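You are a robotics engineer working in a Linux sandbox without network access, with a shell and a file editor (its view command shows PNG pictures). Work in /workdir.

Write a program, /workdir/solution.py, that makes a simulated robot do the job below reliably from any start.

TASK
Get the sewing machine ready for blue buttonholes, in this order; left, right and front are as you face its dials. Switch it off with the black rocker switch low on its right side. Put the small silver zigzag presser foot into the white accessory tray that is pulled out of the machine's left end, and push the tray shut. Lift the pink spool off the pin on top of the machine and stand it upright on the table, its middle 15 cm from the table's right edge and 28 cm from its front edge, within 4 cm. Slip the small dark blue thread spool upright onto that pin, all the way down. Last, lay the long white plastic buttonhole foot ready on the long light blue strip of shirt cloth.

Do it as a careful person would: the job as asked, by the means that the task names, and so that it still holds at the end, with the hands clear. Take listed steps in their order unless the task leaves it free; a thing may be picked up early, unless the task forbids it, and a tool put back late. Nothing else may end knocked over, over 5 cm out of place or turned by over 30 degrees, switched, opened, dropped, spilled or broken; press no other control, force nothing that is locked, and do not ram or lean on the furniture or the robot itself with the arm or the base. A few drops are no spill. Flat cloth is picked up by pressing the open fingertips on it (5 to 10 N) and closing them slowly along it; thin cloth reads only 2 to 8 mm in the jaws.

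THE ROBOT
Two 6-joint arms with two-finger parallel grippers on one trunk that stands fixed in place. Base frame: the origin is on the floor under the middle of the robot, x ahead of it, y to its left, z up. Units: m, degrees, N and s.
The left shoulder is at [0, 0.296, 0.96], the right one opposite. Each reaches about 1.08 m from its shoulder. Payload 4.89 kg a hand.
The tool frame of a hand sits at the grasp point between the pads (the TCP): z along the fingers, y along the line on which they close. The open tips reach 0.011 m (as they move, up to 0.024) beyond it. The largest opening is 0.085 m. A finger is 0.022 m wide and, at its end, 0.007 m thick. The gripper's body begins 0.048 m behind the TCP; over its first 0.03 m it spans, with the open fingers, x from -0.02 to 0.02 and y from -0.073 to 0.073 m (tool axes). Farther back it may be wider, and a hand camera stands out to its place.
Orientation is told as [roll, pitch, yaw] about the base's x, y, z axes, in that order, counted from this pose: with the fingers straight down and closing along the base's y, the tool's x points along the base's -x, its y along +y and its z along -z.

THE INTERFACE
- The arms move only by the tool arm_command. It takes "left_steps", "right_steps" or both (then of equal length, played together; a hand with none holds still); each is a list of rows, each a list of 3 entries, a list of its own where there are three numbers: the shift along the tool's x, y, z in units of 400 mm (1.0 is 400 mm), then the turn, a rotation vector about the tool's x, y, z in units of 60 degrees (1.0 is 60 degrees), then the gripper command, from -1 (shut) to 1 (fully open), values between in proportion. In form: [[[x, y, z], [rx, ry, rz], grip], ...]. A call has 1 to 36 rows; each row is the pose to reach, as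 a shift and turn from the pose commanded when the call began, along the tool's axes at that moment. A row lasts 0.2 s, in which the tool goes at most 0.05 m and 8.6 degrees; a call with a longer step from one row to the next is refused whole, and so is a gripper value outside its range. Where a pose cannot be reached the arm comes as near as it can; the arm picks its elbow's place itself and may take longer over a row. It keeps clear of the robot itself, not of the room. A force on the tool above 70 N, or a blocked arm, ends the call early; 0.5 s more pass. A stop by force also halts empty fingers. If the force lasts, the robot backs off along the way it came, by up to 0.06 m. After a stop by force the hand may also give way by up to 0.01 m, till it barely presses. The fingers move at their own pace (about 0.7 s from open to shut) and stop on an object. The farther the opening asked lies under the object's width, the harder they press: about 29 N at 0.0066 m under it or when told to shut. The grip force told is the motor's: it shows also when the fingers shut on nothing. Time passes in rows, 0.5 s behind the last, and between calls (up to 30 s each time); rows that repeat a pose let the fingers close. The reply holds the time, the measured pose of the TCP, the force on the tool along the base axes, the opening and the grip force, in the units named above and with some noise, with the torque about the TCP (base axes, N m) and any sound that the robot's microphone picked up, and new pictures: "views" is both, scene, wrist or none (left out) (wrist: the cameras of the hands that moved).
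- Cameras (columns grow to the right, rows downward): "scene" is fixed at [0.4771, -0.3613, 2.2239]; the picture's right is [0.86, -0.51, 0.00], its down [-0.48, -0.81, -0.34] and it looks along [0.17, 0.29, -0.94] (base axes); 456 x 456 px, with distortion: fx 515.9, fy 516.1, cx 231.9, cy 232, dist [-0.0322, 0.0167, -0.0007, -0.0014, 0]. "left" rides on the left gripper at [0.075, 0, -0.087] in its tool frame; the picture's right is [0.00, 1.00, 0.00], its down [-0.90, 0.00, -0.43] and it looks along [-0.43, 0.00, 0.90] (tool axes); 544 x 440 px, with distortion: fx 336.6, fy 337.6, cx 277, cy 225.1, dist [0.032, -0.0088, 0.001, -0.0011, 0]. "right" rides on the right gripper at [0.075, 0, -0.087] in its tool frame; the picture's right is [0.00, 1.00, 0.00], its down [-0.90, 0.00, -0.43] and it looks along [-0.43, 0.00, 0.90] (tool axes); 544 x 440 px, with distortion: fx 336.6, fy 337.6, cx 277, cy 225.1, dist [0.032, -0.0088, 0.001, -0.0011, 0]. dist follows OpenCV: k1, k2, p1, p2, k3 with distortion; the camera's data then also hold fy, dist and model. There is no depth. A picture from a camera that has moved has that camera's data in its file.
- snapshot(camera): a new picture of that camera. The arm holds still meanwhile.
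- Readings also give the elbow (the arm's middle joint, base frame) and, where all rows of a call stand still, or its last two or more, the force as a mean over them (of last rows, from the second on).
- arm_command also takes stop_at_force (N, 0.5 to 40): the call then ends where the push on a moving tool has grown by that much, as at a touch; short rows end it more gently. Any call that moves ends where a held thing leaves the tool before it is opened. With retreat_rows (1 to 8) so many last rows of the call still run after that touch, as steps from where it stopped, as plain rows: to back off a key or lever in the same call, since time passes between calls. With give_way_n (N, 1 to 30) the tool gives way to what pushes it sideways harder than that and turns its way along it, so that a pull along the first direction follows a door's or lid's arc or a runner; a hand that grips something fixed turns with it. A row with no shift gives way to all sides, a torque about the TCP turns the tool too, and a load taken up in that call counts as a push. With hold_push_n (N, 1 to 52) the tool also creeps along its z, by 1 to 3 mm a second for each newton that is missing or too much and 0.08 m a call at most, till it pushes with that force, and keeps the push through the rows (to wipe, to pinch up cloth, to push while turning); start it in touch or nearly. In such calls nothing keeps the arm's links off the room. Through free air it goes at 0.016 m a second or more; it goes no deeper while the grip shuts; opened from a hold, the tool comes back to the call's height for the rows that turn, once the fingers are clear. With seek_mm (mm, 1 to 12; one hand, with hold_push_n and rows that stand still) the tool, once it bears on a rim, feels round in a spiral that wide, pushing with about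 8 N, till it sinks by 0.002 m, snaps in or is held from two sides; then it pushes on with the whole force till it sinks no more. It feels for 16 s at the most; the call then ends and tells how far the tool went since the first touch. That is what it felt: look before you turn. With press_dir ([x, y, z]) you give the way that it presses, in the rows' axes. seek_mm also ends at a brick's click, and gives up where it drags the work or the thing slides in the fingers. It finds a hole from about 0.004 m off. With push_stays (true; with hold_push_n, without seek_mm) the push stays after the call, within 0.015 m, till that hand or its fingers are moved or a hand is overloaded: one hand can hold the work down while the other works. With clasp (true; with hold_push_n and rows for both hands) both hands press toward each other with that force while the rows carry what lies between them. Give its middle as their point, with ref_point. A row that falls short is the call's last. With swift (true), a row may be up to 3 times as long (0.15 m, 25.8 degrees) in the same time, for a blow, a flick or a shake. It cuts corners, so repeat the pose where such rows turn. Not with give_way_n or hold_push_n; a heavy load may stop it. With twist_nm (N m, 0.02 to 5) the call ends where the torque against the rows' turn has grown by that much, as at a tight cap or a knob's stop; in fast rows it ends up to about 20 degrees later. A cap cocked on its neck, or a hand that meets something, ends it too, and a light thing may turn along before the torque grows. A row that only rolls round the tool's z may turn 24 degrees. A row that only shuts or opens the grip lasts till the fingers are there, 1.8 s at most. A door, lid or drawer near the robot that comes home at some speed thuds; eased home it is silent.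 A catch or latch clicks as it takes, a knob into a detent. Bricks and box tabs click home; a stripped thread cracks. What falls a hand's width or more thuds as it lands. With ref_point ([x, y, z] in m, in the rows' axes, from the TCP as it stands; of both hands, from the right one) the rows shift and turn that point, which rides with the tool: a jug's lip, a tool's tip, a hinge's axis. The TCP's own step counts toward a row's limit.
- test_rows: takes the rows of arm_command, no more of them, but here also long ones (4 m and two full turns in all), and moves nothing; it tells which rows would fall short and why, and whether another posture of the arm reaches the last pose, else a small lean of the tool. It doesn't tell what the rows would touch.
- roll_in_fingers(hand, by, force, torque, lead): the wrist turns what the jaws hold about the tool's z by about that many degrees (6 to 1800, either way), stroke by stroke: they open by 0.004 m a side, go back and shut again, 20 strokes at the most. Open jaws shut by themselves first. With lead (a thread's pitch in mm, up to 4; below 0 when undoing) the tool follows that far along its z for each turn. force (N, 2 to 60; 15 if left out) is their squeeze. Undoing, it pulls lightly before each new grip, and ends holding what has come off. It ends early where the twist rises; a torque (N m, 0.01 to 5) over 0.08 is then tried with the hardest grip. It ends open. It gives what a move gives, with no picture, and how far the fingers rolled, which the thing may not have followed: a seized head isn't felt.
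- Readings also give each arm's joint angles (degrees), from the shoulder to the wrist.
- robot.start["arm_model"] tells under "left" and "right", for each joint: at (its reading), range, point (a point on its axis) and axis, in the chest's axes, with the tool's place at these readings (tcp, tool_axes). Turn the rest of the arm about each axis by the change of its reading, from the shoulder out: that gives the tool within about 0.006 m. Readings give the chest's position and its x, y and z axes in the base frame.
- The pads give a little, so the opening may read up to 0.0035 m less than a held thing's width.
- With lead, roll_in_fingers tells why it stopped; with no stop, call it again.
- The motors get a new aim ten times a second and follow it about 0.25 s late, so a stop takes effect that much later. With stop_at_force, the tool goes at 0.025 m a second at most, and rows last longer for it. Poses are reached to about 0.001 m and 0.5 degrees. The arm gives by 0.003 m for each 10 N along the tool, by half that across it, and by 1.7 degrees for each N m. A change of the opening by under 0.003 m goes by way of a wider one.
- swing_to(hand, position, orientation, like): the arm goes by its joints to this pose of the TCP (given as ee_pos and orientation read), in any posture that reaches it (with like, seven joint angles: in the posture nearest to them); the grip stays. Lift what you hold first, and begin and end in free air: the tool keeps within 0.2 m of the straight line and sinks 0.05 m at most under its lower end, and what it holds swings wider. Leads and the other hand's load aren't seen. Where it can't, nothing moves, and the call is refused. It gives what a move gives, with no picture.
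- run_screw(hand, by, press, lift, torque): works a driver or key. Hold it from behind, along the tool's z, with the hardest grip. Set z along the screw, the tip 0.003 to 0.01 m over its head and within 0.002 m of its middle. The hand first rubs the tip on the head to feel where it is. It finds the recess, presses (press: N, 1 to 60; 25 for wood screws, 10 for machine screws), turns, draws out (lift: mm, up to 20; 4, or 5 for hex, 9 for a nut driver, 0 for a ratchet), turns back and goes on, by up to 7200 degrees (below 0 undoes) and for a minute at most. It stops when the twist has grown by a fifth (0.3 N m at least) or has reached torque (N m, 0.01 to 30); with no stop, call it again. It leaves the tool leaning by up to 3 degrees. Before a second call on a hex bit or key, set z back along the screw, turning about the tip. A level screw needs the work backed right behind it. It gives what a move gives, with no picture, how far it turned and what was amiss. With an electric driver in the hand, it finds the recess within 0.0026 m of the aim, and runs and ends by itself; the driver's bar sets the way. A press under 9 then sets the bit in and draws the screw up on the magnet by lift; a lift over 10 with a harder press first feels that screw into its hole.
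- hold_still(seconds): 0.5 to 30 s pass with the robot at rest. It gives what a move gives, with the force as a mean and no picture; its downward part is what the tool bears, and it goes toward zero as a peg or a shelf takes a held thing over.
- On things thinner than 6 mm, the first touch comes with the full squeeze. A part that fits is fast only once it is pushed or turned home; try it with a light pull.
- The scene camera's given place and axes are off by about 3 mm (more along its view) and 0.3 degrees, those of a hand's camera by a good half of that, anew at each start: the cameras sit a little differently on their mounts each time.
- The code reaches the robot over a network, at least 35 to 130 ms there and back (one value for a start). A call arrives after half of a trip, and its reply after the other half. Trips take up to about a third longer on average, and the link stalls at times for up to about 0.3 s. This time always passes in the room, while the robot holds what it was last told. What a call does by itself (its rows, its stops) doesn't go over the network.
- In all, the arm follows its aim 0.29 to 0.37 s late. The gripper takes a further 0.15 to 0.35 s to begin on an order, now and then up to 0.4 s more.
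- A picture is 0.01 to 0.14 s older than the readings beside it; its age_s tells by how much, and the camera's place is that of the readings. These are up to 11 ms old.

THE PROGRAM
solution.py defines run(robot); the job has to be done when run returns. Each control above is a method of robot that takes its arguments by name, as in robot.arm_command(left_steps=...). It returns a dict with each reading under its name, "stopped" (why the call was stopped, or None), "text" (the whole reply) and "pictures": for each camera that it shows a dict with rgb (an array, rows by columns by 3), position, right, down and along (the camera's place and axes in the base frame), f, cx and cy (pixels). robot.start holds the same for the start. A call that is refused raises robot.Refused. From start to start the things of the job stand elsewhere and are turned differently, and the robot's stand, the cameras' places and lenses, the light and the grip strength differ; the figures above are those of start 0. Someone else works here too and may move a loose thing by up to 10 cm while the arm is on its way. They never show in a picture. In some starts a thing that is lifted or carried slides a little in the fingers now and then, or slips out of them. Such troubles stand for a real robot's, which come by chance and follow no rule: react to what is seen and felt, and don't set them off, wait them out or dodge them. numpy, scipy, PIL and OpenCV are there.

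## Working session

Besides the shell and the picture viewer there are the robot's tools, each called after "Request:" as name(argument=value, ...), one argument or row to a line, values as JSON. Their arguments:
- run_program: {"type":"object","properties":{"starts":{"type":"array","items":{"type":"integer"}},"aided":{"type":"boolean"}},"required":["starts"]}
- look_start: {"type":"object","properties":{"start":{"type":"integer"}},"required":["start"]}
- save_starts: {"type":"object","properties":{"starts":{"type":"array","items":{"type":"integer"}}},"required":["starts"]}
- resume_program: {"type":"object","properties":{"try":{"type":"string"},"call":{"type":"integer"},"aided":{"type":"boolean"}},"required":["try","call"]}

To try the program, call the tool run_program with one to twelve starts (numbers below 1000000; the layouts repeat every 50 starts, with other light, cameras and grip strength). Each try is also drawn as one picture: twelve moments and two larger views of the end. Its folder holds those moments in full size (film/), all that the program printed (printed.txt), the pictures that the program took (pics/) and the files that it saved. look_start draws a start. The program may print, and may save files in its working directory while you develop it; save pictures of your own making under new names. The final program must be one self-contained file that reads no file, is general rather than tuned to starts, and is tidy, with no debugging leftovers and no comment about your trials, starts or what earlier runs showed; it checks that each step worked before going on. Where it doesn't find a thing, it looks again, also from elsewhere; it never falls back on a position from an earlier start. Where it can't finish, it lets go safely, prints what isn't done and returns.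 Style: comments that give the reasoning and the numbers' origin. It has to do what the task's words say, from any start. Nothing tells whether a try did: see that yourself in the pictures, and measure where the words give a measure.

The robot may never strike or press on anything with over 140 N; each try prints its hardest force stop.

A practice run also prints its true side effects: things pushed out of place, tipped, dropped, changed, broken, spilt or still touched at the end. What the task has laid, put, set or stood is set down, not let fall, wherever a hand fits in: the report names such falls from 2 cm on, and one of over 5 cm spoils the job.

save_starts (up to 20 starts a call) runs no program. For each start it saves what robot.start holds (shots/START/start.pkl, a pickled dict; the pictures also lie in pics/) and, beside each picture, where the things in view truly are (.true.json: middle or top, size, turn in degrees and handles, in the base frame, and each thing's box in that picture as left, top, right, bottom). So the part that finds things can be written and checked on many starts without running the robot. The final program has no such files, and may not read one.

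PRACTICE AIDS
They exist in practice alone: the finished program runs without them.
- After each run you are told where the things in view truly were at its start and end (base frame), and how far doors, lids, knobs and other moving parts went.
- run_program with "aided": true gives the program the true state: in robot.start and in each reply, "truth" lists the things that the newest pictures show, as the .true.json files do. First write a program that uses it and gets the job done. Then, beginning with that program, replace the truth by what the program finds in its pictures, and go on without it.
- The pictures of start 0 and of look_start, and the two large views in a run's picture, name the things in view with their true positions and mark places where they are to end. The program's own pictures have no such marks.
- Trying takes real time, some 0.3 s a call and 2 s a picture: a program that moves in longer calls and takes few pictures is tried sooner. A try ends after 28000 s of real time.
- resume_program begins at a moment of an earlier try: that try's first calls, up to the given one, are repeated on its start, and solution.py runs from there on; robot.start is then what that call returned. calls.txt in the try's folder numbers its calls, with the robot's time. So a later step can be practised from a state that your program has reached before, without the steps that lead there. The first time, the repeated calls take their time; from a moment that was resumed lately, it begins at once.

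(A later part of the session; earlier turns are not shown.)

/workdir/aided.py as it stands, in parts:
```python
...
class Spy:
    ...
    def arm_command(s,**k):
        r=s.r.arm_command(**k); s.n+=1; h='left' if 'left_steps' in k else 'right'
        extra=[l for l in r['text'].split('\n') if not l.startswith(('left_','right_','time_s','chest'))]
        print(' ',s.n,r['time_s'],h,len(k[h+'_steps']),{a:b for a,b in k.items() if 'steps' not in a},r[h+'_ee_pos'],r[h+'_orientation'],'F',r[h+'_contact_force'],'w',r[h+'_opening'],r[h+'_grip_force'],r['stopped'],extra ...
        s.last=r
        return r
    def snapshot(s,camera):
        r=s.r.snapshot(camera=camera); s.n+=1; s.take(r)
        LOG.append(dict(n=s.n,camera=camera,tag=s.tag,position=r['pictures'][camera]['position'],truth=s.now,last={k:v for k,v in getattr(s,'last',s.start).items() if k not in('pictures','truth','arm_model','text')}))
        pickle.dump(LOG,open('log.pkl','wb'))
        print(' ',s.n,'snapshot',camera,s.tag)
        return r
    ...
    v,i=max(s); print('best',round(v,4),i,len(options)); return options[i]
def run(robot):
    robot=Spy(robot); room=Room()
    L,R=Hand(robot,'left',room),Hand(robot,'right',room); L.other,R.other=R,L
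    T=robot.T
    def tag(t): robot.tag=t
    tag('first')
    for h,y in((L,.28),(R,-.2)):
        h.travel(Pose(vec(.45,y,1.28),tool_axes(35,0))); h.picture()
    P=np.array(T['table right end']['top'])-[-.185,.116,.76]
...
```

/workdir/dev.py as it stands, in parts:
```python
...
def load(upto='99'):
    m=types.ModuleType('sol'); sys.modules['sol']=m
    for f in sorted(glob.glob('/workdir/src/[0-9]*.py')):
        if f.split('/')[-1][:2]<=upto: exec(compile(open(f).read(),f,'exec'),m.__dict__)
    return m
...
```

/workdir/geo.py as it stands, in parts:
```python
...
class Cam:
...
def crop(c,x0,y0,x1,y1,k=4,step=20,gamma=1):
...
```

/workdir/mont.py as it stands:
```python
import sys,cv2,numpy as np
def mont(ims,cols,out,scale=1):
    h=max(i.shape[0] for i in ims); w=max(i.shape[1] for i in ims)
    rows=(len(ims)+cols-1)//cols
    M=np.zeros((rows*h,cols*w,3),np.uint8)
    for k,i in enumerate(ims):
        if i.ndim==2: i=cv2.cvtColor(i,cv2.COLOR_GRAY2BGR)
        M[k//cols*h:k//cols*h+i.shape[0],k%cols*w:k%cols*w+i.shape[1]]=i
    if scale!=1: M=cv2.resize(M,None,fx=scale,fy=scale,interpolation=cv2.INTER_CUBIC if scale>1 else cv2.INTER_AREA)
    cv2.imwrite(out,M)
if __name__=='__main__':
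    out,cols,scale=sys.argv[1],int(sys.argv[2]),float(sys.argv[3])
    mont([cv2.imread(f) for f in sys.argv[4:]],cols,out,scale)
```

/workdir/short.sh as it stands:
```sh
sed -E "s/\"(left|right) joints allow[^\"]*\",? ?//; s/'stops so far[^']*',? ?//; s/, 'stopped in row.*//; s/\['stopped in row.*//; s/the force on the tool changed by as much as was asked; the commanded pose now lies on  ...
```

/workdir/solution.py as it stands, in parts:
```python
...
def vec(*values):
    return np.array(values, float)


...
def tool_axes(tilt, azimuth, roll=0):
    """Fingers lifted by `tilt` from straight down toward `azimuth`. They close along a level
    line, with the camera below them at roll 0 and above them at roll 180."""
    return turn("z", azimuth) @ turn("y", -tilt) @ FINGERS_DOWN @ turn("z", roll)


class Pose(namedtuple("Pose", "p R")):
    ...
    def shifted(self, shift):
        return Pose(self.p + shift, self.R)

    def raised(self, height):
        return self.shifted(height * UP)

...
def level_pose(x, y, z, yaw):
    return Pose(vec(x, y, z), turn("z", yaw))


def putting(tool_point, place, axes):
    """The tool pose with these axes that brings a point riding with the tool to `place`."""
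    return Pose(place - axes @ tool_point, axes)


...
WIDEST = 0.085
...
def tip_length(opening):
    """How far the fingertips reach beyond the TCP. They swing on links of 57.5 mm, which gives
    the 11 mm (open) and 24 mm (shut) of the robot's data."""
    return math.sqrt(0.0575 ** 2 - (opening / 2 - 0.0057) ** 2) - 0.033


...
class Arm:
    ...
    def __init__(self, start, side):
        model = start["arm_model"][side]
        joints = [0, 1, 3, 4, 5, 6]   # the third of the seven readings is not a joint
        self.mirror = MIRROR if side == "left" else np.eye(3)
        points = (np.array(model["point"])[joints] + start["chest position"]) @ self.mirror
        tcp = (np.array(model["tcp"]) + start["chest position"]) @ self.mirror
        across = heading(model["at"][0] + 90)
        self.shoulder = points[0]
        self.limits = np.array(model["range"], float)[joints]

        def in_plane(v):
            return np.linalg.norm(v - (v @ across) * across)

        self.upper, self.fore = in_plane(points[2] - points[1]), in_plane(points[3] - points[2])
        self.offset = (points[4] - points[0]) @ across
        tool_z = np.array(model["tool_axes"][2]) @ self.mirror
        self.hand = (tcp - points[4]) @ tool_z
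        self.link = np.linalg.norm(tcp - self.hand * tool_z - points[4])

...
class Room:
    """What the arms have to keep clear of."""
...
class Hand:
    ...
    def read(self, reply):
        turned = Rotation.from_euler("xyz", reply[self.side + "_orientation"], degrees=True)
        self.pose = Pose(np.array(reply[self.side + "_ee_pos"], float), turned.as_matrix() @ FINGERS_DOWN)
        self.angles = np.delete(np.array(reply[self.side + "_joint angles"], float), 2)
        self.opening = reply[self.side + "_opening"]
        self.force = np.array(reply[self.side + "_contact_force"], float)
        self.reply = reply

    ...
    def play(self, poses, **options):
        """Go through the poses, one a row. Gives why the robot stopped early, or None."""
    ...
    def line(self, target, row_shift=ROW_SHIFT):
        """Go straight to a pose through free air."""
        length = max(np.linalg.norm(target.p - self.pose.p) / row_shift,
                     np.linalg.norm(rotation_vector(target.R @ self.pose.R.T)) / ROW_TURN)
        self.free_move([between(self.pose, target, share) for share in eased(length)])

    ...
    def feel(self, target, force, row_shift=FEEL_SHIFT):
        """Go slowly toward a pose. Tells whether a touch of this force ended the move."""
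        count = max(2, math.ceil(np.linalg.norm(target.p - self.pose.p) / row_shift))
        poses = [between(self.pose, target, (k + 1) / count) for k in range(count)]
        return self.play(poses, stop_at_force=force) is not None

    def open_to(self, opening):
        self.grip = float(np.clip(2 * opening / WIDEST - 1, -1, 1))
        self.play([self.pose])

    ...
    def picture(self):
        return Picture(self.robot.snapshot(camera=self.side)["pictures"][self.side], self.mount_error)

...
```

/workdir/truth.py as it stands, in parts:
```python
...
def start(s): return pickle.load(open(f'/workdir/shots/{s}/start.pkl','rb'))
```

View /workdir/v/b.png

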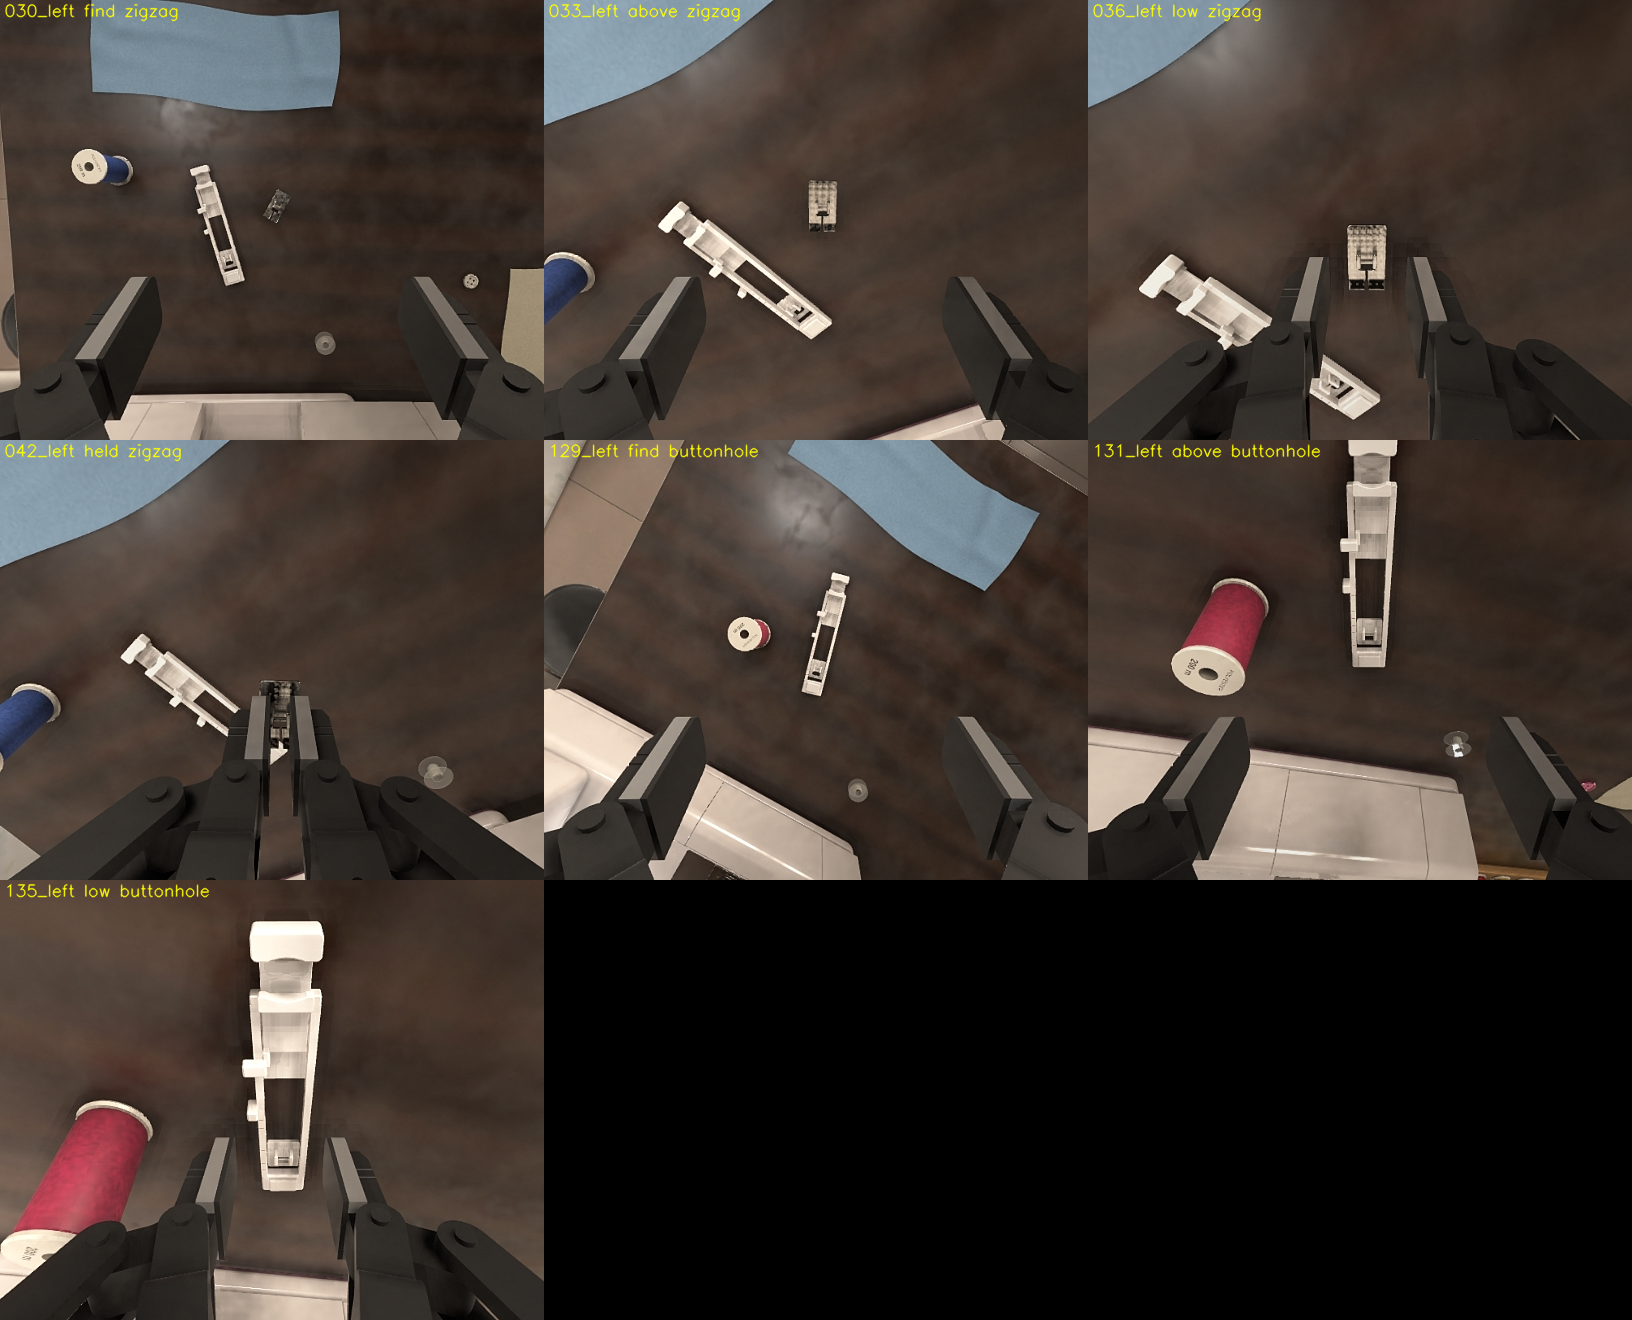

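View /workdir/v/a.png

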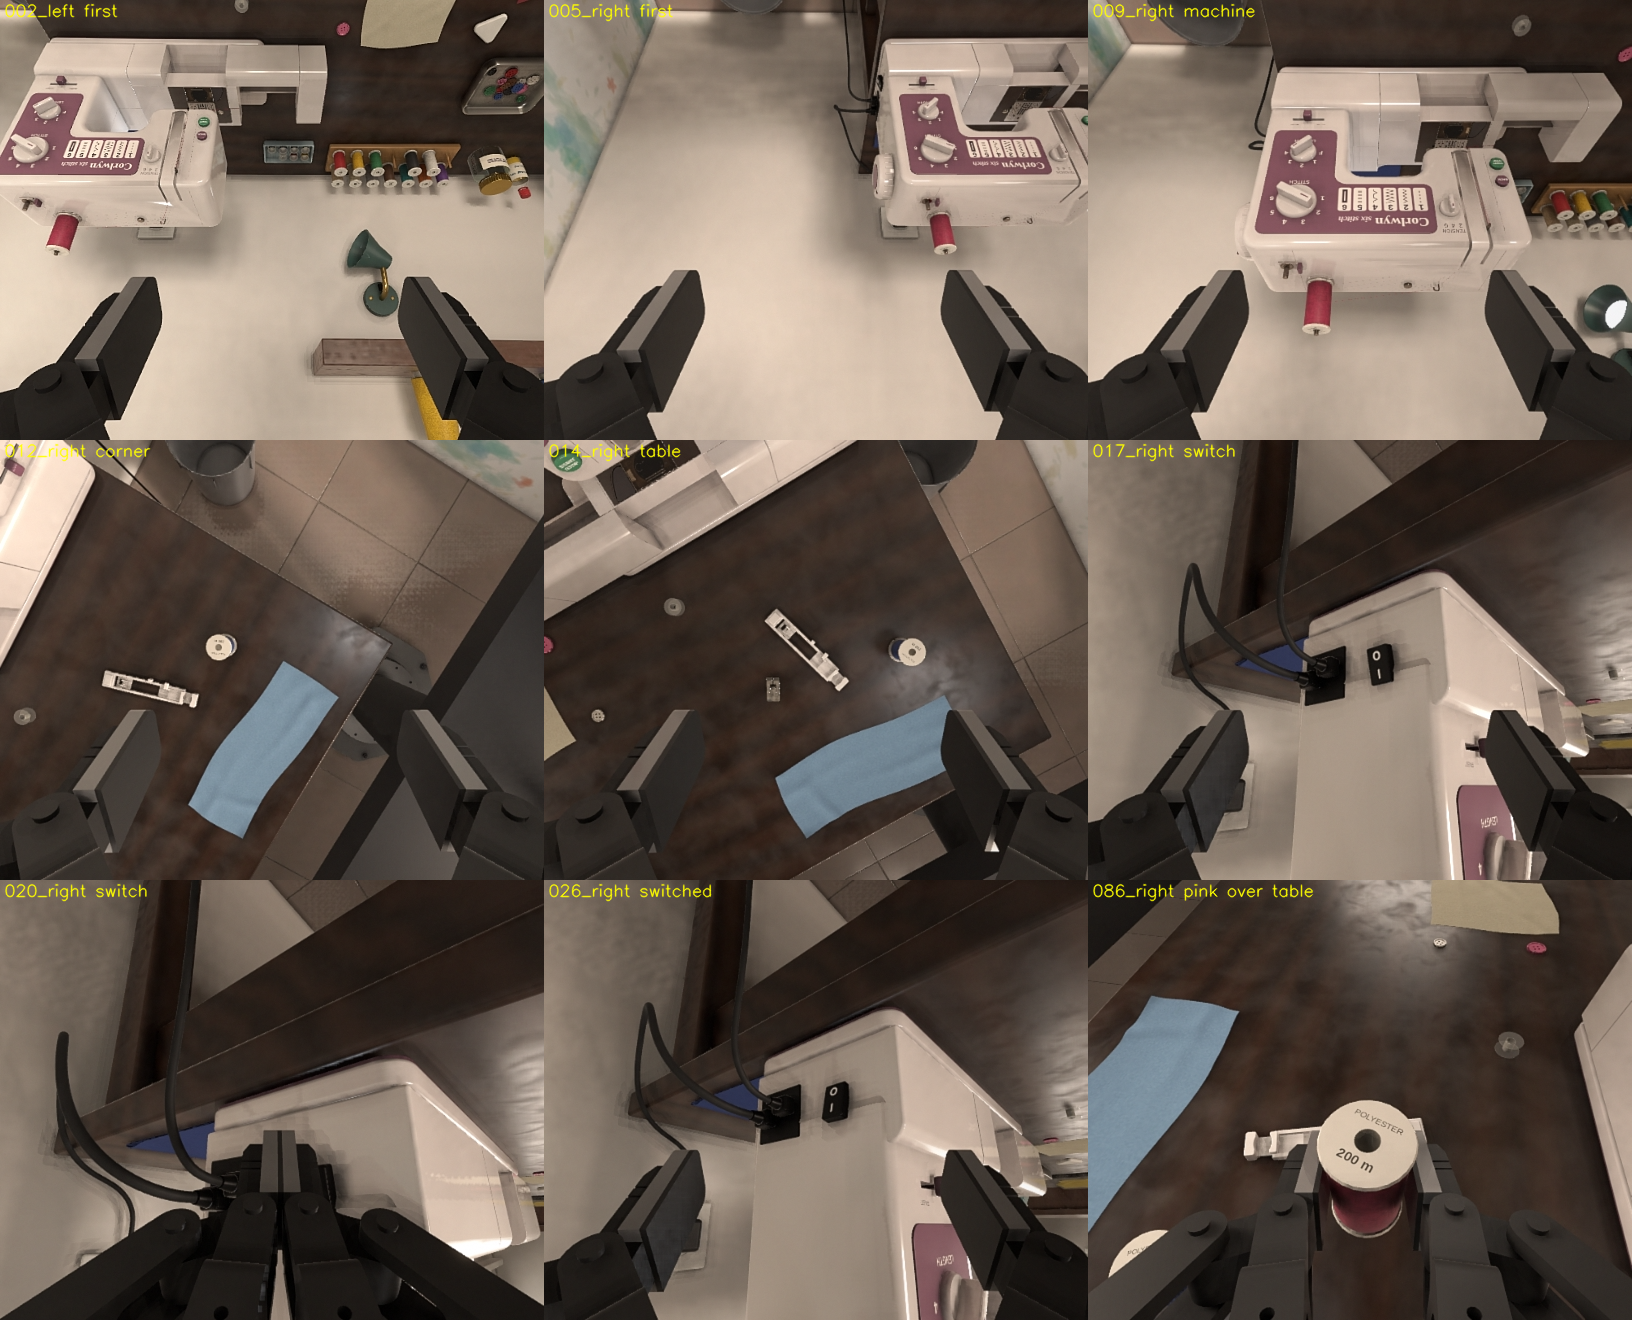

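```bash
cd /workdir && bash short.sh runs/006_start6/printed.txt 330 | awk '($1>=27 && $1<=46) || ($1>=107) || $1 !~ /^[0-9]+$/' | grep -v "^best" | cut -c1-330 | sed -n 1,70p; python3 - <<'E'
import pickle
L=pickle.load(open('/workdir/runs/006_start6/log.pkl','rb'))
for l in L:
    if l['n'] in (29,34,36,111):
        print(l['n'],[t for t in l['truth'] if 'foot' in t['name'] or 'carriage' in t['name'] or 'plate' in t['name']])
E
```

```text
press True [-0.04596681 -0.07324192  0.8107065 ]
-12.0
grasp 0 2
  27 52.6 left 1 {} [0.4804, 0.1755, 0.8568] [-0.3, -0.1, -28.6] F [0.0, -0.2, -0.8] w 0.0297 0.0
  28 53.9 left 3 {} [0.4805, 0.1747, 0.7988] [0.4, 0.0, -29.1] F [0.6, 0.2, 0.5] w 0.0297 0.0
  29 snapshot left low zigzag
  30 57.1 left 14 {'saf': 3} [0.4806, 0.1751, 0.7836] [-0.3, 0.0, -29.1] F [-0.7, 0.9, 1.2] w 0.0297 0.0 stopped in row 13 (left hand): TOUCH ["stopped in row 13 (left hand): the force on the tool changed by as much as was asked; the commanded pose now lies on the row's line, as far along as the tool got"]
table True -0.002853981585265286
  31 58.2 left 2 {} [0.481, 0.1752, 0.7854] [-0.3, -0.1, -29.1] F [-0.6, -0.7, 0.6] w 0.0297 0.0
  32 59.6 left 1 {} [0.4809, 0.1752, 0.7877] [-0.3, -0.3, -29.2] F [-3.0, 0.3, 4.0] w 0.0089 37.1 stopped in row 1 (left hand): the force on the tool passed its limit at 70 N (the readings are from after the stop); the commanded pose is now the measured one 
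  33 61.1 left 4 {} [0.4816, 0.1755, 0.8677] [-0.2, -0.2, -29.1] F [0.1, -0.1, 0.6] w 0.0089 36.8
  34 snapshot left held zigzag
{'name': 'zigzag presser foot', 'centre': [0.483, 0.175, 0.843], 'size': [0.016, 0.031, 0.006], 'yaw': 62.0, 'tilt': 4, 'foot_top_z': [0.84, 0.847]}
(-0.036, 0.288, 0.784, 0, 8)
  35 66.2 left 10 {} [0.7237, 0.2748, 0.8818] [-8.1, -0.1, 0.1] F [0.0, 0.3, 0.4] w 0.0089 36.5
  36 snapshot left over tray
  37 67.4 left 2 {} [0.7344, 0.275, 0.8727] [-8.1, -0.1, 0.0] F [1.0, 0.7, -0.2] w 0.0089 36.8
  38 68.5 left 2 {} [0.7331, 0.2698, 0.8422] [-8.1, -0.1, 0.0] F [0.2, 0.4, 0.3] w 0.0089 37.1
  39 72.7 left 26 {'saf': 3} [0.7339, 0.2671, 0.8209] [-7.6, 0.1, 0.0] F [1.1, 0.0, 1.6] w 0.0089 36.8 stopped in row 18 (left hand): TOUCH ["stopped in row 18 (left hand): the force on the tool changed by as much as was asked; the commanded pose now lies on the row's line, as far along as the tool got"]
tray floor True [-0.03614231  0.2898658   0.79666087]
  40 73.8 left 2 {} [0.7338, 0.267, 0.821] [-7.6, 0.1, 0.0] F [-0.4, -0.3, 0.1] w 0.0089 37.4
  41 75.1 left 1 {} [0.7341, 0.2645, 0.8221] [-7.3, 0.1, 0.0] F [0.3, -8.2, 2.1] w 0.0184 0.1
  42 76.4 left 3 {} [0.7338, 0.2779, 0.8724] [-8.4, 0.3, 0.1] F [0.6, -0.6, -0.6] w 0.0192 0.1
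  43 77.5 left 2 {} [0.7246, 0.2757, 0.8822] [-8.2, -0.2, 0.1] F [0.0, 0.3, 0.0] w 0.0192 0.0
  44 79.2 left 1 {} [0.7237, 0.2758, 0.8823] [-8.3, -0.1, -0.3] F [0.3, 1.3, -0.6] w 0.0852 0.0
  45 82.5 left 11 {} [0.7526, 0.3026, 0.8903] [-0.1, 9.9, 60.2] F [-0.3, -0.3, 0.0] w 0.0852 0.0
  46 snapshot left in tray
{'name': 'zigzag presser foot', 'centre': [0.731, 0.26, 0.786], 'size': [0.016, 0.031, 0.006], 'yaw': 105.0, 'tilt': 6, 'foot_top_z': [0.782, 0.79]}
(45, -80)
tray False [-0.03647988  0.28184359  0.81082384]
{'name': 'accessory tray', 'centre': [0.721, 0.204, 0.812], 'handles': [[0.737, 0.259, 0.827]], 'moves': 'slides', 'axis': [0.0, 1.0, 0.0], 'now': -0.0, 'shut_open': [0.0, 0.1]}
right 60
set True -0.000200000000000089
[{'name': 'thread spool', 'centre': [0.536, 0.05, 0.787], 'size': [0.029, 0.029, 0.054], 'yaw': -19.0, 'tilt': 0, 'foot_top_z': [0.76, 0.814]}, {'name': 'thread spool', 'centre': [0.444, 0.013, 0.787], 'size': [0.029, 0.029, 0.054], 'yaw': 25.0, 'tilt': 0, 'foot_top_z': [0.76, 0.814]}]
[{'name': 'thread spool', 'centre': [0.536, 0.05, 0.787], 'size': [0.029, 0.029, 0.054], 'yaw': -19.0, 'tilt': 0, 'foot_top_z': [0.76, 0.814]}, {'name': 'thread spool', 'centre': [0.769, -0.028, 1.149], 'size': [0.029, 0.029, 0.054], 'yaw': -14.0, 'tilt': 2, 'foot_top_z': [1.121, 1.176]}]
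off [ 0.001  0.002 -0.   ]
pin False 0.049900000000000055
pin True 0.0018000000000002458
[{'name': 'thread spool', 'centre': [0.536, 0.05, 0.787], 'size': [0.029, 0.029, 0.054], 'yaw': -19.0, 'tilt': 0, 'foot_top_z': [0.76, 0.814]}, {'name': 'thread spool', 'centre': [0.77, -0.025, 1.081], 'size': [0.029, 0.029, 0.054], 'yaw': -15.0, 'tilt': 0, 'foot_top_z': [1.054, 1.108]}]
grasp 20 2
  107 204.2 left 10 {} [0.5087, 0.1139, 0.8589] [-0.1, -19.7, 16.2] F [0.1, -0.5, -0.5] w 0.085 0.1
  108 snapshot left above buttonhole
  109 206.0 left 1 {} [0.5087, 0.1139, 0.8588] [0.0, -19.7, 16.2] F [0.8, 0.4, -0.5] w 0.0337 0.1
  110 207.3 left 3 {} [0.5091, 0.1138, 0.799] [0.0, -20.2, 15.7] F [-0.2, -0.5, -0.8] w 0.0337 0.0
  111 snapshot left low buttonhole
  112 210.3 left 13 {'saf': 3} [0.5095, 0.1133, 0.7856] [0.0, -20.2, 15.7] F [0.0, -0.1, 0.5] w 0.0337 0.0 stopped in row 12 (left hand): TOUCH ["stopped in row 12 (left hand): the force on the tool changed by as much as was asked; the commanded pose now lies on the row's line, as far along as the tool got"]
table True -0.0020073322970697305
  113 211.4 left 2 {} [0.5093, 0.1132, 0.7876] [0.0, -20.2, 16.2] F [-0.4, 0.1, 0.0] w 0.0337 0.0
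  114 212.7 left 1 {} [0.5093, 0.1131, 0.7881] [0.0, -20.2, 16.2] F [-0.9, 0.2, 1.5] w 0.0245 36.6
  115 214.0 left 4 {} [0.5095, 0.1136, 0.8191] [-0.1, -20.4, 16.2] F [0.3, 1.0, -0.8] w 0.0002 30.1 stopped in row 4 (left hand): the held thing left the tool; the commanded pose is now the measured one 
Traceback (most recent call last):
  File "solution.py", line 762, in run
    flat(h,'white buttonhole foot',BUTTONHOLE_SIZE,'buttonhole')
    ~~~~^^^^^^^^^^^^^^^^^^^^^^^^^^^^^^^^^^^^^^^^^^^^^^^^^^^^^^^^
  File "solution.py", line 697, in flat
    h.open_to(0); h.load=np.array([[0,0,.02,.008]]); h.line(h.pose.raised(.08)); tag('held '+key); h.picture(); print(T[name])
                                                     ~~~~~~^^^^^^^^^^^^^^^^^^^^
  File "solution.py", line 518, in line
    self.free_move([between(self.pose, target, share) for share in eased(length)])
    ~~~~~~~~~~~~~~^^^^^^^^^^^^^^^^^^^^^^^^^^^^^^^^^^^^^^^^^^^^^^^^^^^^^^^^^^^^^^^^
  File "solution.py", line 508, in free_move
    stopped = self.play(poses)
  File "solution.py", line 497, in play
    self.check_load()
    ~~~~~~~~~~~~~~~^^
  File "solution.py", line 505, in check_load
29 [{'name': 'zigzag presser foot', 'centre': [0.48, 0.175, 0.763], 'size': [0.016, 0.031, 0.006], 'yaw': 61.0, 'tilt': 0, 'foot_top_z': [0.76, 0.766]}, {'name': 'white buttonhole foot', 'centre': [0.51, 0.114, 0.764], 'size': [0.024, 0.107, 0.009], 'yaw': 106.0, 'tilt': 0, 'foot_top_z': [0.76, 0.769]}, {'name': 'buttonhole foot carriage', 'centre': [0.534, 0.123, 0.762], 'moves': 'slides', 'axis': [-0.96, -0.28, 0.0], 'now': -0.0, 'shut_open': [0.0, 0.034]}, {'name': 'button guide plate', 'centre': [0.457, 0.1, 0.763], 'handles': [[0.444, 0.097, 0.766]], 'moves': 'slides', 'axis': [-0.96, -0.28, 0.0], 'now': 0.012, 'shut_open':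 [0.012, 0.028]}]
34 [{'name': 'zigzag presser foot', 'centre': [0.483, 0.175, 0.843], 'size': [0.016, 0.031, 0.006], 'yaw': 62.0, 'tilt': 4, 'foot_top_z': [0.84, 0.847]}, {'name': 'white buttonhole foot', 'centre': [0.51, 0.114, 0.764], 'size': [0.024, 0.107, 0.009], 'yaw': 106.0, 'tilt': 0, 'foot_top_z': [0.76, 0.769]}, {'name': 'buttonhole foot carriage', 'centre': [0.534, 0.123, 0.762], 'moves': 'slides', 'axis': [-0.96, -0.28, 0.0], 'now': -0.0, 'shut_open': [0.0, 0.034]}, {'name': 'button guide plate', 'centre': [0.457, 0.1, 0.763], 'handles': [[0.444, 0.097, 0.766]], 'moves': 'slides', 'axis': [-0.96, -0.28, 0.0], 'now': 0.012, 'shut_open': [0.012, 0.028]}]
36 [{'name': 'zigzag presser foot', 'centre': [0.725, 0.271, 0.858], 'size': [0.016, 0.031, 0.006], 'yaw': 91.0, 'tilt': 4, 'foot_top_z': [0.854, 0.861]}, {'name': 'white buttonhole foot', 'centre': [0.51, 0.114, 0.764], 'size': [0.024, 0.107, 0.009], 'yaw': 106.0, 'tilt': 0, 'foot_top_z': [0.76, 0.769]}]
111 [{'name': 'zigzag presser foot', 'centre': [0.731, 0.158, 0.786], 'size': [0.016, 0.031, 0.006], 'yaw': 106.0, 'tilt': 5, 'foot_top_z': [0.782, 0.789]}, {'name': 'white buttonhole foot', 'centre': [0.51, 0.114, 0.764], 'size': [0.024, 0.107, 0.009], 'yaw': 106.0, 'tilt': 0, 'foot_top_z': [0.76, 0.769]}, {'name': 'buttonhole foot carriage', 'centre': [0.534, 0.123, 0.762], 'moves': 'slides', 'axis': [-0.96, -0.28, 0.0], 'now': -0.0, 'shut_open': [0.0, 0.034]}, {'name': 'button guide plate', 'centre': [0.457, 0.1, 0.763], 'handles': [[0.444, 0.097, 0.766]], 'moves': 'slides', 'axis': [-0.96, -0.28, 0.0], 'now': 0.012, 'shut_open': [0.012, 0.028]}]
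```

```bash
cd /workdir && python3 - <<'E'
from geo import *
from mont import mont
ims=[]
c=Cam('runs/006_start6/pics/036_left'); ims.append(crop(c,230,205,330,305,8,0,.7))
c=Cam('runs/006_start6/pics/042_left'); ims.append(crop(c,230,225,330,325,8,0,.6))
c=Cam('runs/006_start6/pics/045_left'); ims.append(crop(c,180,180,380,380,4,0,.7))
c=Cam('runs/006_start6/pics/057_left'); ims.append(crop(c,170,80,370,280,4,0,1))
mont(ims,2,'v/a.png')
E
```

```text
(no output)
```

View /workdir/v/a.png

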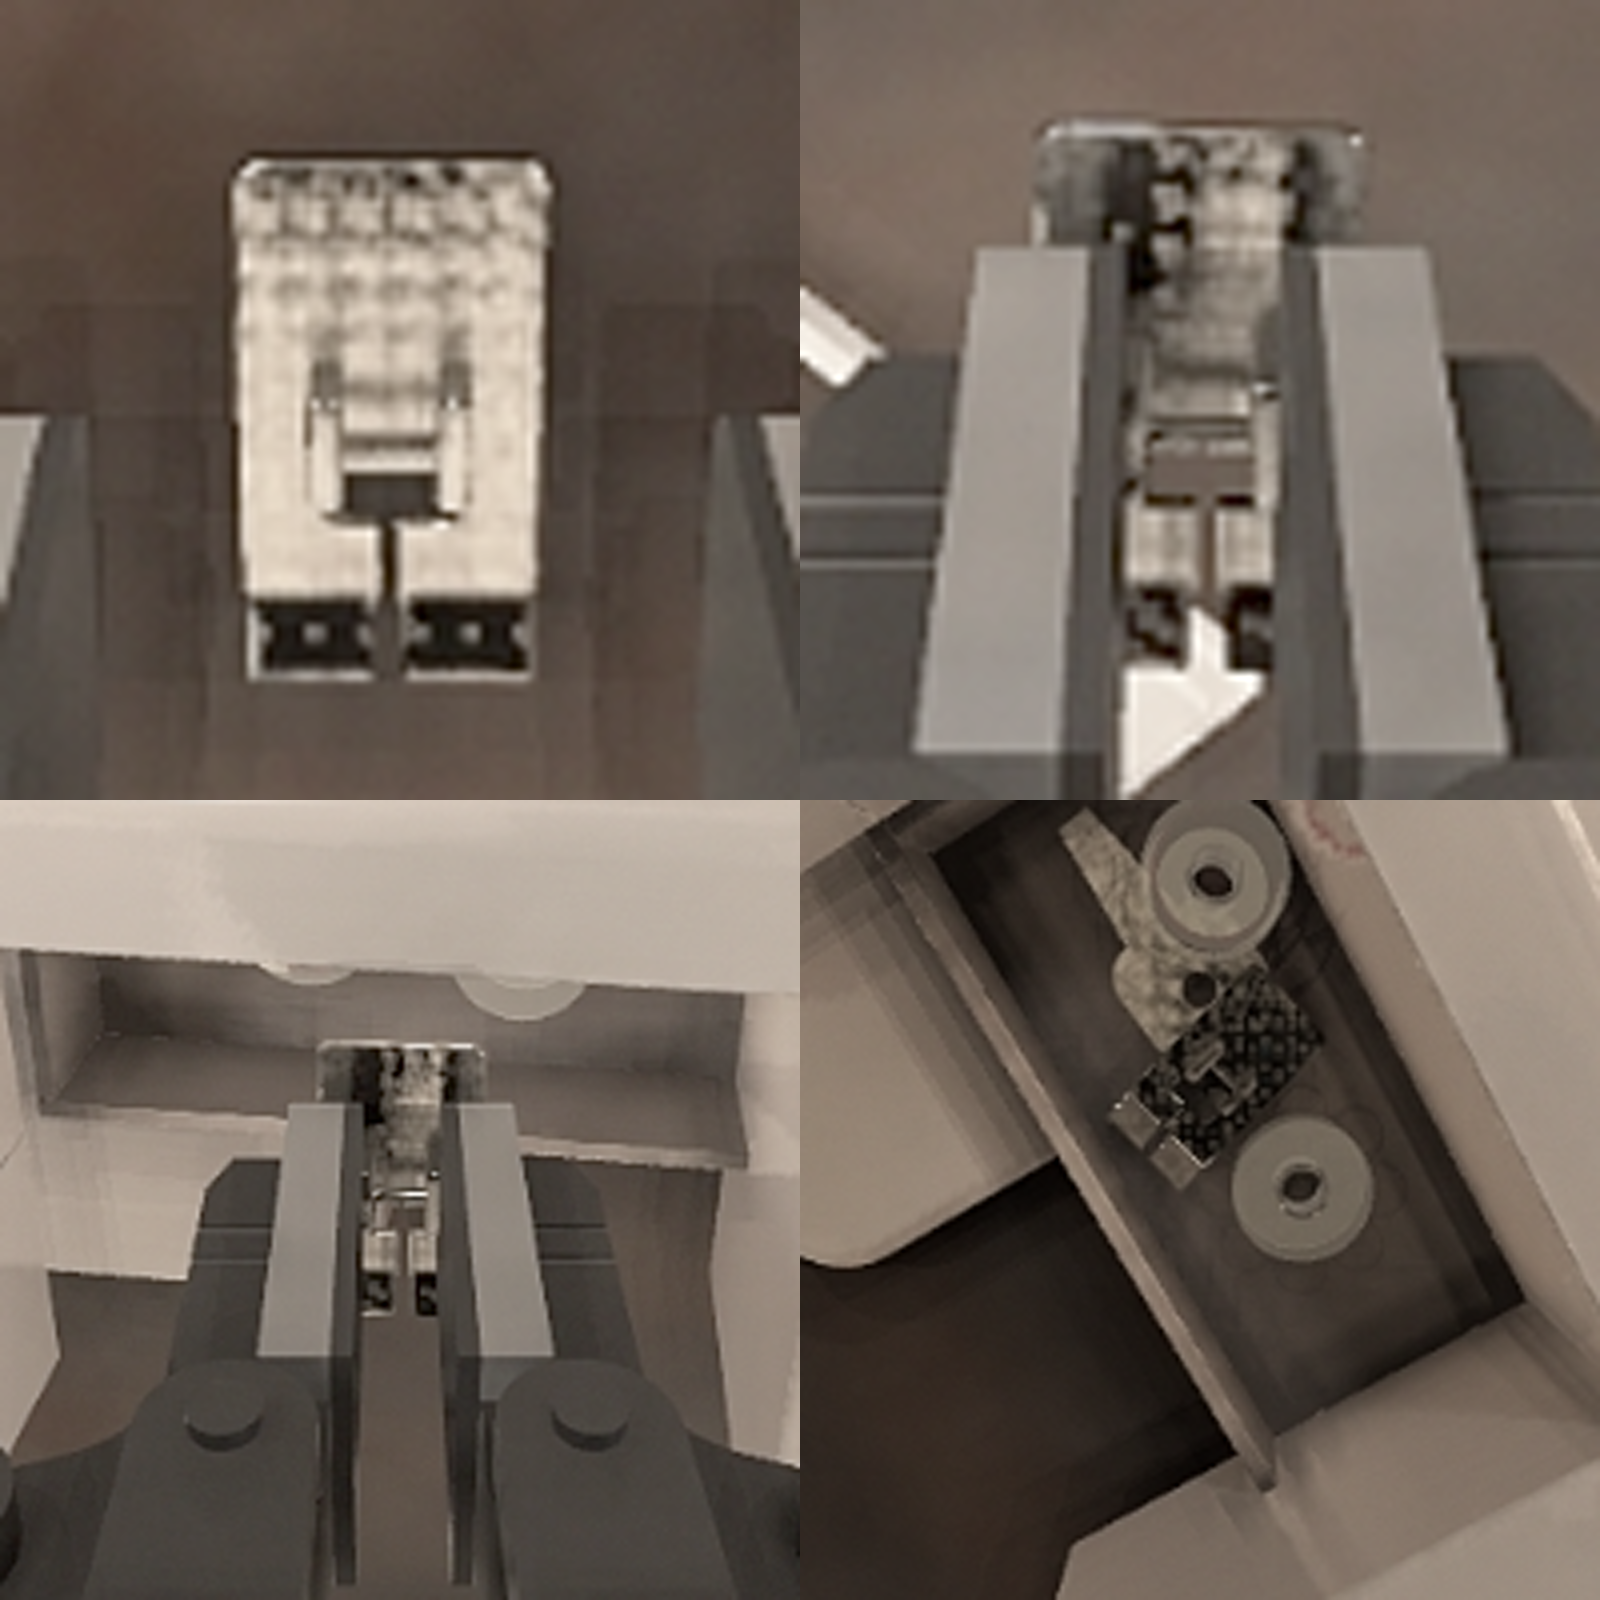

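```bash
cd /workdir && python3 - <<'E'
s=open('aided.py').read()
head=s[:s.index('def run(robot)')]
head=head.replace("r['stopped'],extra)","(r['stopped'] or '')[:70],[l for l in extra if 'heard' in l or 'seek' in l or 'felt' in l])")
open('spy.py','w').write(head)
E
cat > mk.sh <<'E'
# usage: mk.sh exp.py [start]  -> solution.py for practice
cat src/[0-9]*.py > solution.py
python3 - "$2" >> solution.py <<'P'
import pickle,sys
if sys.argv[1]:
    s=pickle.load(open(f'/workdir/shots/{sys.argv[1]}/start.pkl','rb'))
    print('\nSTART0=',repr({k:s[k] for k in('arm_model','chest position')}))
P
cat spy.py $1 >> solution.py
E
cat > e1.py <<'E'
def setup(robot,P):
    robot=Spy(robot); robot.start={**START0,**robot.start}; room=Room()
    L,R=Hand(robot,'left',room),Hand(robot,'right',room); L.other,R.other=R,L
    M=room.machine=level_pose(*P,0,0); room.table=M.shifted(vec(-.515,-.074,0))
    return robot,room,L,R,M
def run(robot):
    robot,room,L,R,M=setup(robot,(.77,-.026)); T=robot.T; h=L
    h.grip=2*.03/WIDEST-1
    for up,w in((0,.012),(0,0),(.0007,.012),(.0042,0),(.0035,0)):
        robot.tag=f'{up} {w}'; h.picture(); t=T['zigzag presser foot']; print('-----',up,w,t)
        p=putting(vec(0,0,tip_length(.03)),vec(*t['centre'][:2],.76),tool_axes(0,t['yaw']+270))
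        h.line(p.raised(.004)); h.feel(p.raised(-.005),2.5,.001)
        z=h.pose
        if up: h.line(z.raised(up))
        h.open_to(w); h.play([h.pose]*2); z=h.pose
        h.play([z.raised(.005),z.raised(.015)]); h.picture(); print(T['zigzag presser foot'])
        h.play([z.raised(.015).shifted(vec(d,0,0)) for d in(.03,0,.03,0,0)]); h.picture(); print(T['zigzag presser foot'])
        h.feel(z.raised(-.003),2.5,.001); h.open_to(.03); h.line(z.raised(.015))
E
bash mk.sh e1.py 6; tail -n 60 runs/006_start6/printed.txt | grep -v "^ " | tail -5 | cut -c1-600; ls runs
```

```text
best 0.0034 9 10
grasp 20 2
table True -0.0020073322970697305
Traceback (most recent call last):
<run_path>.Lost: it slipped out of the fingers
002_start1
005_start6
006_start6
```

Request:
resume_program(
  try="006_start6",
  call=29,
  aided=true,
)

```text
start 6: the program ran to its end; ended at 135 s after 63 calls; force stops 0; side effects: none; picture: runs/007_start6/film.png
truly, at the start (base frame, m): power switch middle [0.724, -0.099, 0.818], turned to 12.0 degrees (shut -12.0, open 12.0); zigzag presser foot middle [0.48, 0.175, 0.763], turned 61.0 degrees; accessory tray top [0.729, 0.262, 0.782], turned -90.0 degrees; accessory tray middle [0.721, 0.304, 0.812], slid to 0.1 (shut 0.0, open 0.1); thread spool middle [0.77, -0.026, 1.081], turned -59.0 degrees; table right end top [0.585, 0.09, 0.76], turned -90.0 degrees; thread spool middle [0.444, 0.013, 0.787], turned 25.0 degrees; spool pin top [0.77, -0.026, 1.054], turned -90.0 degrees; white buttonhole foot middle [0.51, 0.114, 0.764], turned 106.0 degrees; shirt placket strip middle [0.332, 0.115, 0.761]; thread tension dial middle [0.684, 0.113, 1.008], turned to -0.0 degrees (shut -50.0, open 50.0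); winder spindle middle [0.726, -0.056, 1.06], turned to -0.0 degrees (shut 0.0, open 360.0); bobbin winder middle [0.726, -0.049, 1.056], slid to 0.0 (shut 0.0, open 0.01); stitch dial middle [0.681, -0.046, 1.0], turned to -60.0 degrees (shut -100.0, open 100.0); reverse key middle [0.687, 0.175, 0.972], slid to -0.0 (shut 0.0, open 0.003); start and stop key middle [0.687, 0.175, 0.946], slid to -0.0 (shut 0.0, open 0.003)
truly, at the end (base frame, m): zigzag presser foot middle [0.482, 0.177, 0.763], turned 61.0 degrees; accessory tray top [0.729, 0.262, 0.782], turned -90.0 degrees; accessory tray middle [0.721, 0.304, 0.812], slid to 0.1 (shut 0.0, open 0.1); thread spool middle [0.77, -0.026, 1.081], turned -59.0 degrees; table right end top [0.585, 0.09, 0.76], turned -90.0 degrees; thread spool middle [0.444, 0.013, 0.787], turned 25.0 degrees; spool pin top [0.77, -0.026, 1.054], turned -90.0 degrees; white buttonhole foot middle [0.51, 0.114, 0.764], turned 106.0 degrees; shirt placket strip middle [0.332, 0.115, 0.761]; buttonhole foot carriage middle [0.534, 0.123, 0.762], slid to -0.0 (shut 0.0, open 0.034); button guide plate middle [0.457, 0.1, 0.763], slid to 0.012 (shut 0.012, open 0.028); spare bobbin middle [0.625, 0.225, 0.766], turned -52.0 degrees; small button middle [0.56, 0.378, 0.761], turned -27.0 degrees; start and stop key middle [0.687, 0.175, 0.946], slid to -0.0 (shut 0.0, open 0.003); thread bobbin middle [0.724, 0.249, 0.789], turned -44.0 degrees; flat screwdriver key middle [0.729, 0.237, 0.783], turned -82.0 degrees
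truly, parts that move: power switch turns from -12 (shut) to 12 (open) degrees: 12 at the start, -12 to 12 on the way, -12 at the end; accessory tray slides from 0 (shut) to 100 (open) mm: 100 at the start, 100 to 100 on the way, 100 at the end; thread tension dial turns from -50 (shut) to 50 (open) degrees: -0 at the start, -0 to -0 on the way, -0 at the end; winder spindle turns from 0 (shut) to 360 (open) degrees: -0 at the start, -0 to -0 on the way, -0 at the end; bobbin winder slides from 0 (shut) to 10 (open) mm: 0 at the start, 0 to 0 on the way, 0 at the end; stitch dial turns from -100 (shut) to 100 (open) degrees: -60 at the start, -60 to -60 on the way, -60 at the end; reverse key slides from 0 (shut) to 3 (open) mm: -0 at the start, -0 to -0 on the way, -0 at the end; start and stop key slides from 0 (shut) to 3 (open) mm: -0 at the start, -0 to -0 on the way, -0 at the end
 [0.016, 0.031, 0.006], 'yaw': 61.0, 'tilt': 0, 'foot_top_z': [0.76, 0.766]}
  46 111.3 left 5 {} [0.4808, 0.1749, 0.8053] [0.0, 0.1, -28.9] F [-0.3, -0.3, 0.0] w 0.0002 29.7  []
  47 snapshot left 0.0042 0
{'name': 'zigzag presser foot', 'centre': [0.481, 0.175, 0.763], 'size': [0.016, 0.031, 0.006], 'yaw': 61.0, 'tilt': 0, 'foot_top_z': [0.76, 0.766]}
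  48 115.6 left 19 {'stop_at_force': 2.5} [0.4801, 0.175, 0.7895] [-0.1, 0.2, -28.9] F [0.2, -0.3, -0.1] w 0.0002 26.9 stopped in row 18 (left hand): the force on the tool changed by as muc []
  49 116.9 left 1 {} [0.4801, 0.175, 0.7895] [-0.1, 0.1, -28.9] F [-0.3, -0.7, -0.4] w 0.0301 0.0  []
  50 118.0 left 2 {} [0.4803, 0.175, 0.8044] [0.0, 0.1, -28.9] F [-0.8, 0.0, 0.4] w 0.0301 0.0  []
  51 snapshot left 0.0035 0
----- 0.0035 0 {'name': 'zigzag presser foot', 'centre': [0.482, 0.177, 0.763], 'size': [0.016, 0.031, 0.006], 'yaw': 61.0, 'tilt': 0, 'foot_top_z': [0.76, 0.766]}
  52 119.2 left 2 {} [0.482, 0.1781, 0.7882] [-0.1, 0.2, -28.9] F [0.2, -0.3, 0.1] w 0.0301 0.0  []
  53 121.1 left 10 {'stop_at_force': 2.5} [0.4826, 0.1769, 0.7834] [0.0, 0.1, -28.9] F [0.9, 0.4, 0.3] w 0.0301 0.2 stopped in row 7 (left hand): the force on the tool changed by as much []
  54 122.2 left 2 {} [0.4826, 0.177, 0.7868] [-0.1, 0.1, -28.9] F [-0.4, -0.3, -1.3] w 0.0301 0.1  []
  55 123.7 left 1 {} [0.4826, 0.1771, 0.7868] [-0.3, -0.2, -29.2] F [-0.2, 0.0, -0.2] w 0.0086 37.2  []
  56 124.8 left 2 {} [0.4826, 0.1771, 0.7868] [-0.3, -0.2, -29.2] F [-0.3, 0.1, 1.0] w 0.0086 36.9  []
  57 125.9 left 2 {} [0.482, 0.1769, 0.8021] [-0.3, -0.1, -29.2] F [-1.1, -0.4, 0.1] w 0.0086 36.9  []
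  58 snapshot left 0.0035 0
{'name': 'zigzag presser foot', 'centre': [0.481, 0.177, 0.778], 'size': [0.016, 0.031, 0.006], 'yaw': 61.0, 'tilt': 0, 'foot_top_z': [0.775, 0.781]}
  59 127.7 left 5 {} [0.4826, 0.1773, 0.802] [-0.1, -0.2, -29.2] F [0.4, -1.2, -0.3] w 0.0086 36.2  []
  60 snapshot left 0.0035 0
{'name': 'zigzag presser foot', 'centre': [0.482, 0.177, 0.778], 'size': [0.016, 0.031, 0.006], 'yaw': 61.0, 'tilt': 0, 'foot_top_z': [0.775, 0.781]}
  61 131.9 left 19 {'stop_at_force': 2.5} [0.4829, 0.1771, 0.7868] [-0.1, -0.2, -29.2] F [0.3, -0.7, 0.9] w 0.0086 36.5 stopped in row 18 (left hand): the force on the tool changed by as muc []
  62 133.4 left 1 {} [0.4829, 0.1771, 0.7868] [-0.1, -0.2, -29.2] F [0.6, 0.6, -0.1] w 0.0303 0.1  []
  63 134.5 left 2 {} [0.4822, 0.1773, 0.802] [-0.1, -0.3, -29.2] F [0.5, 1.3, -0.1] w 0.0303 0.0  []
```

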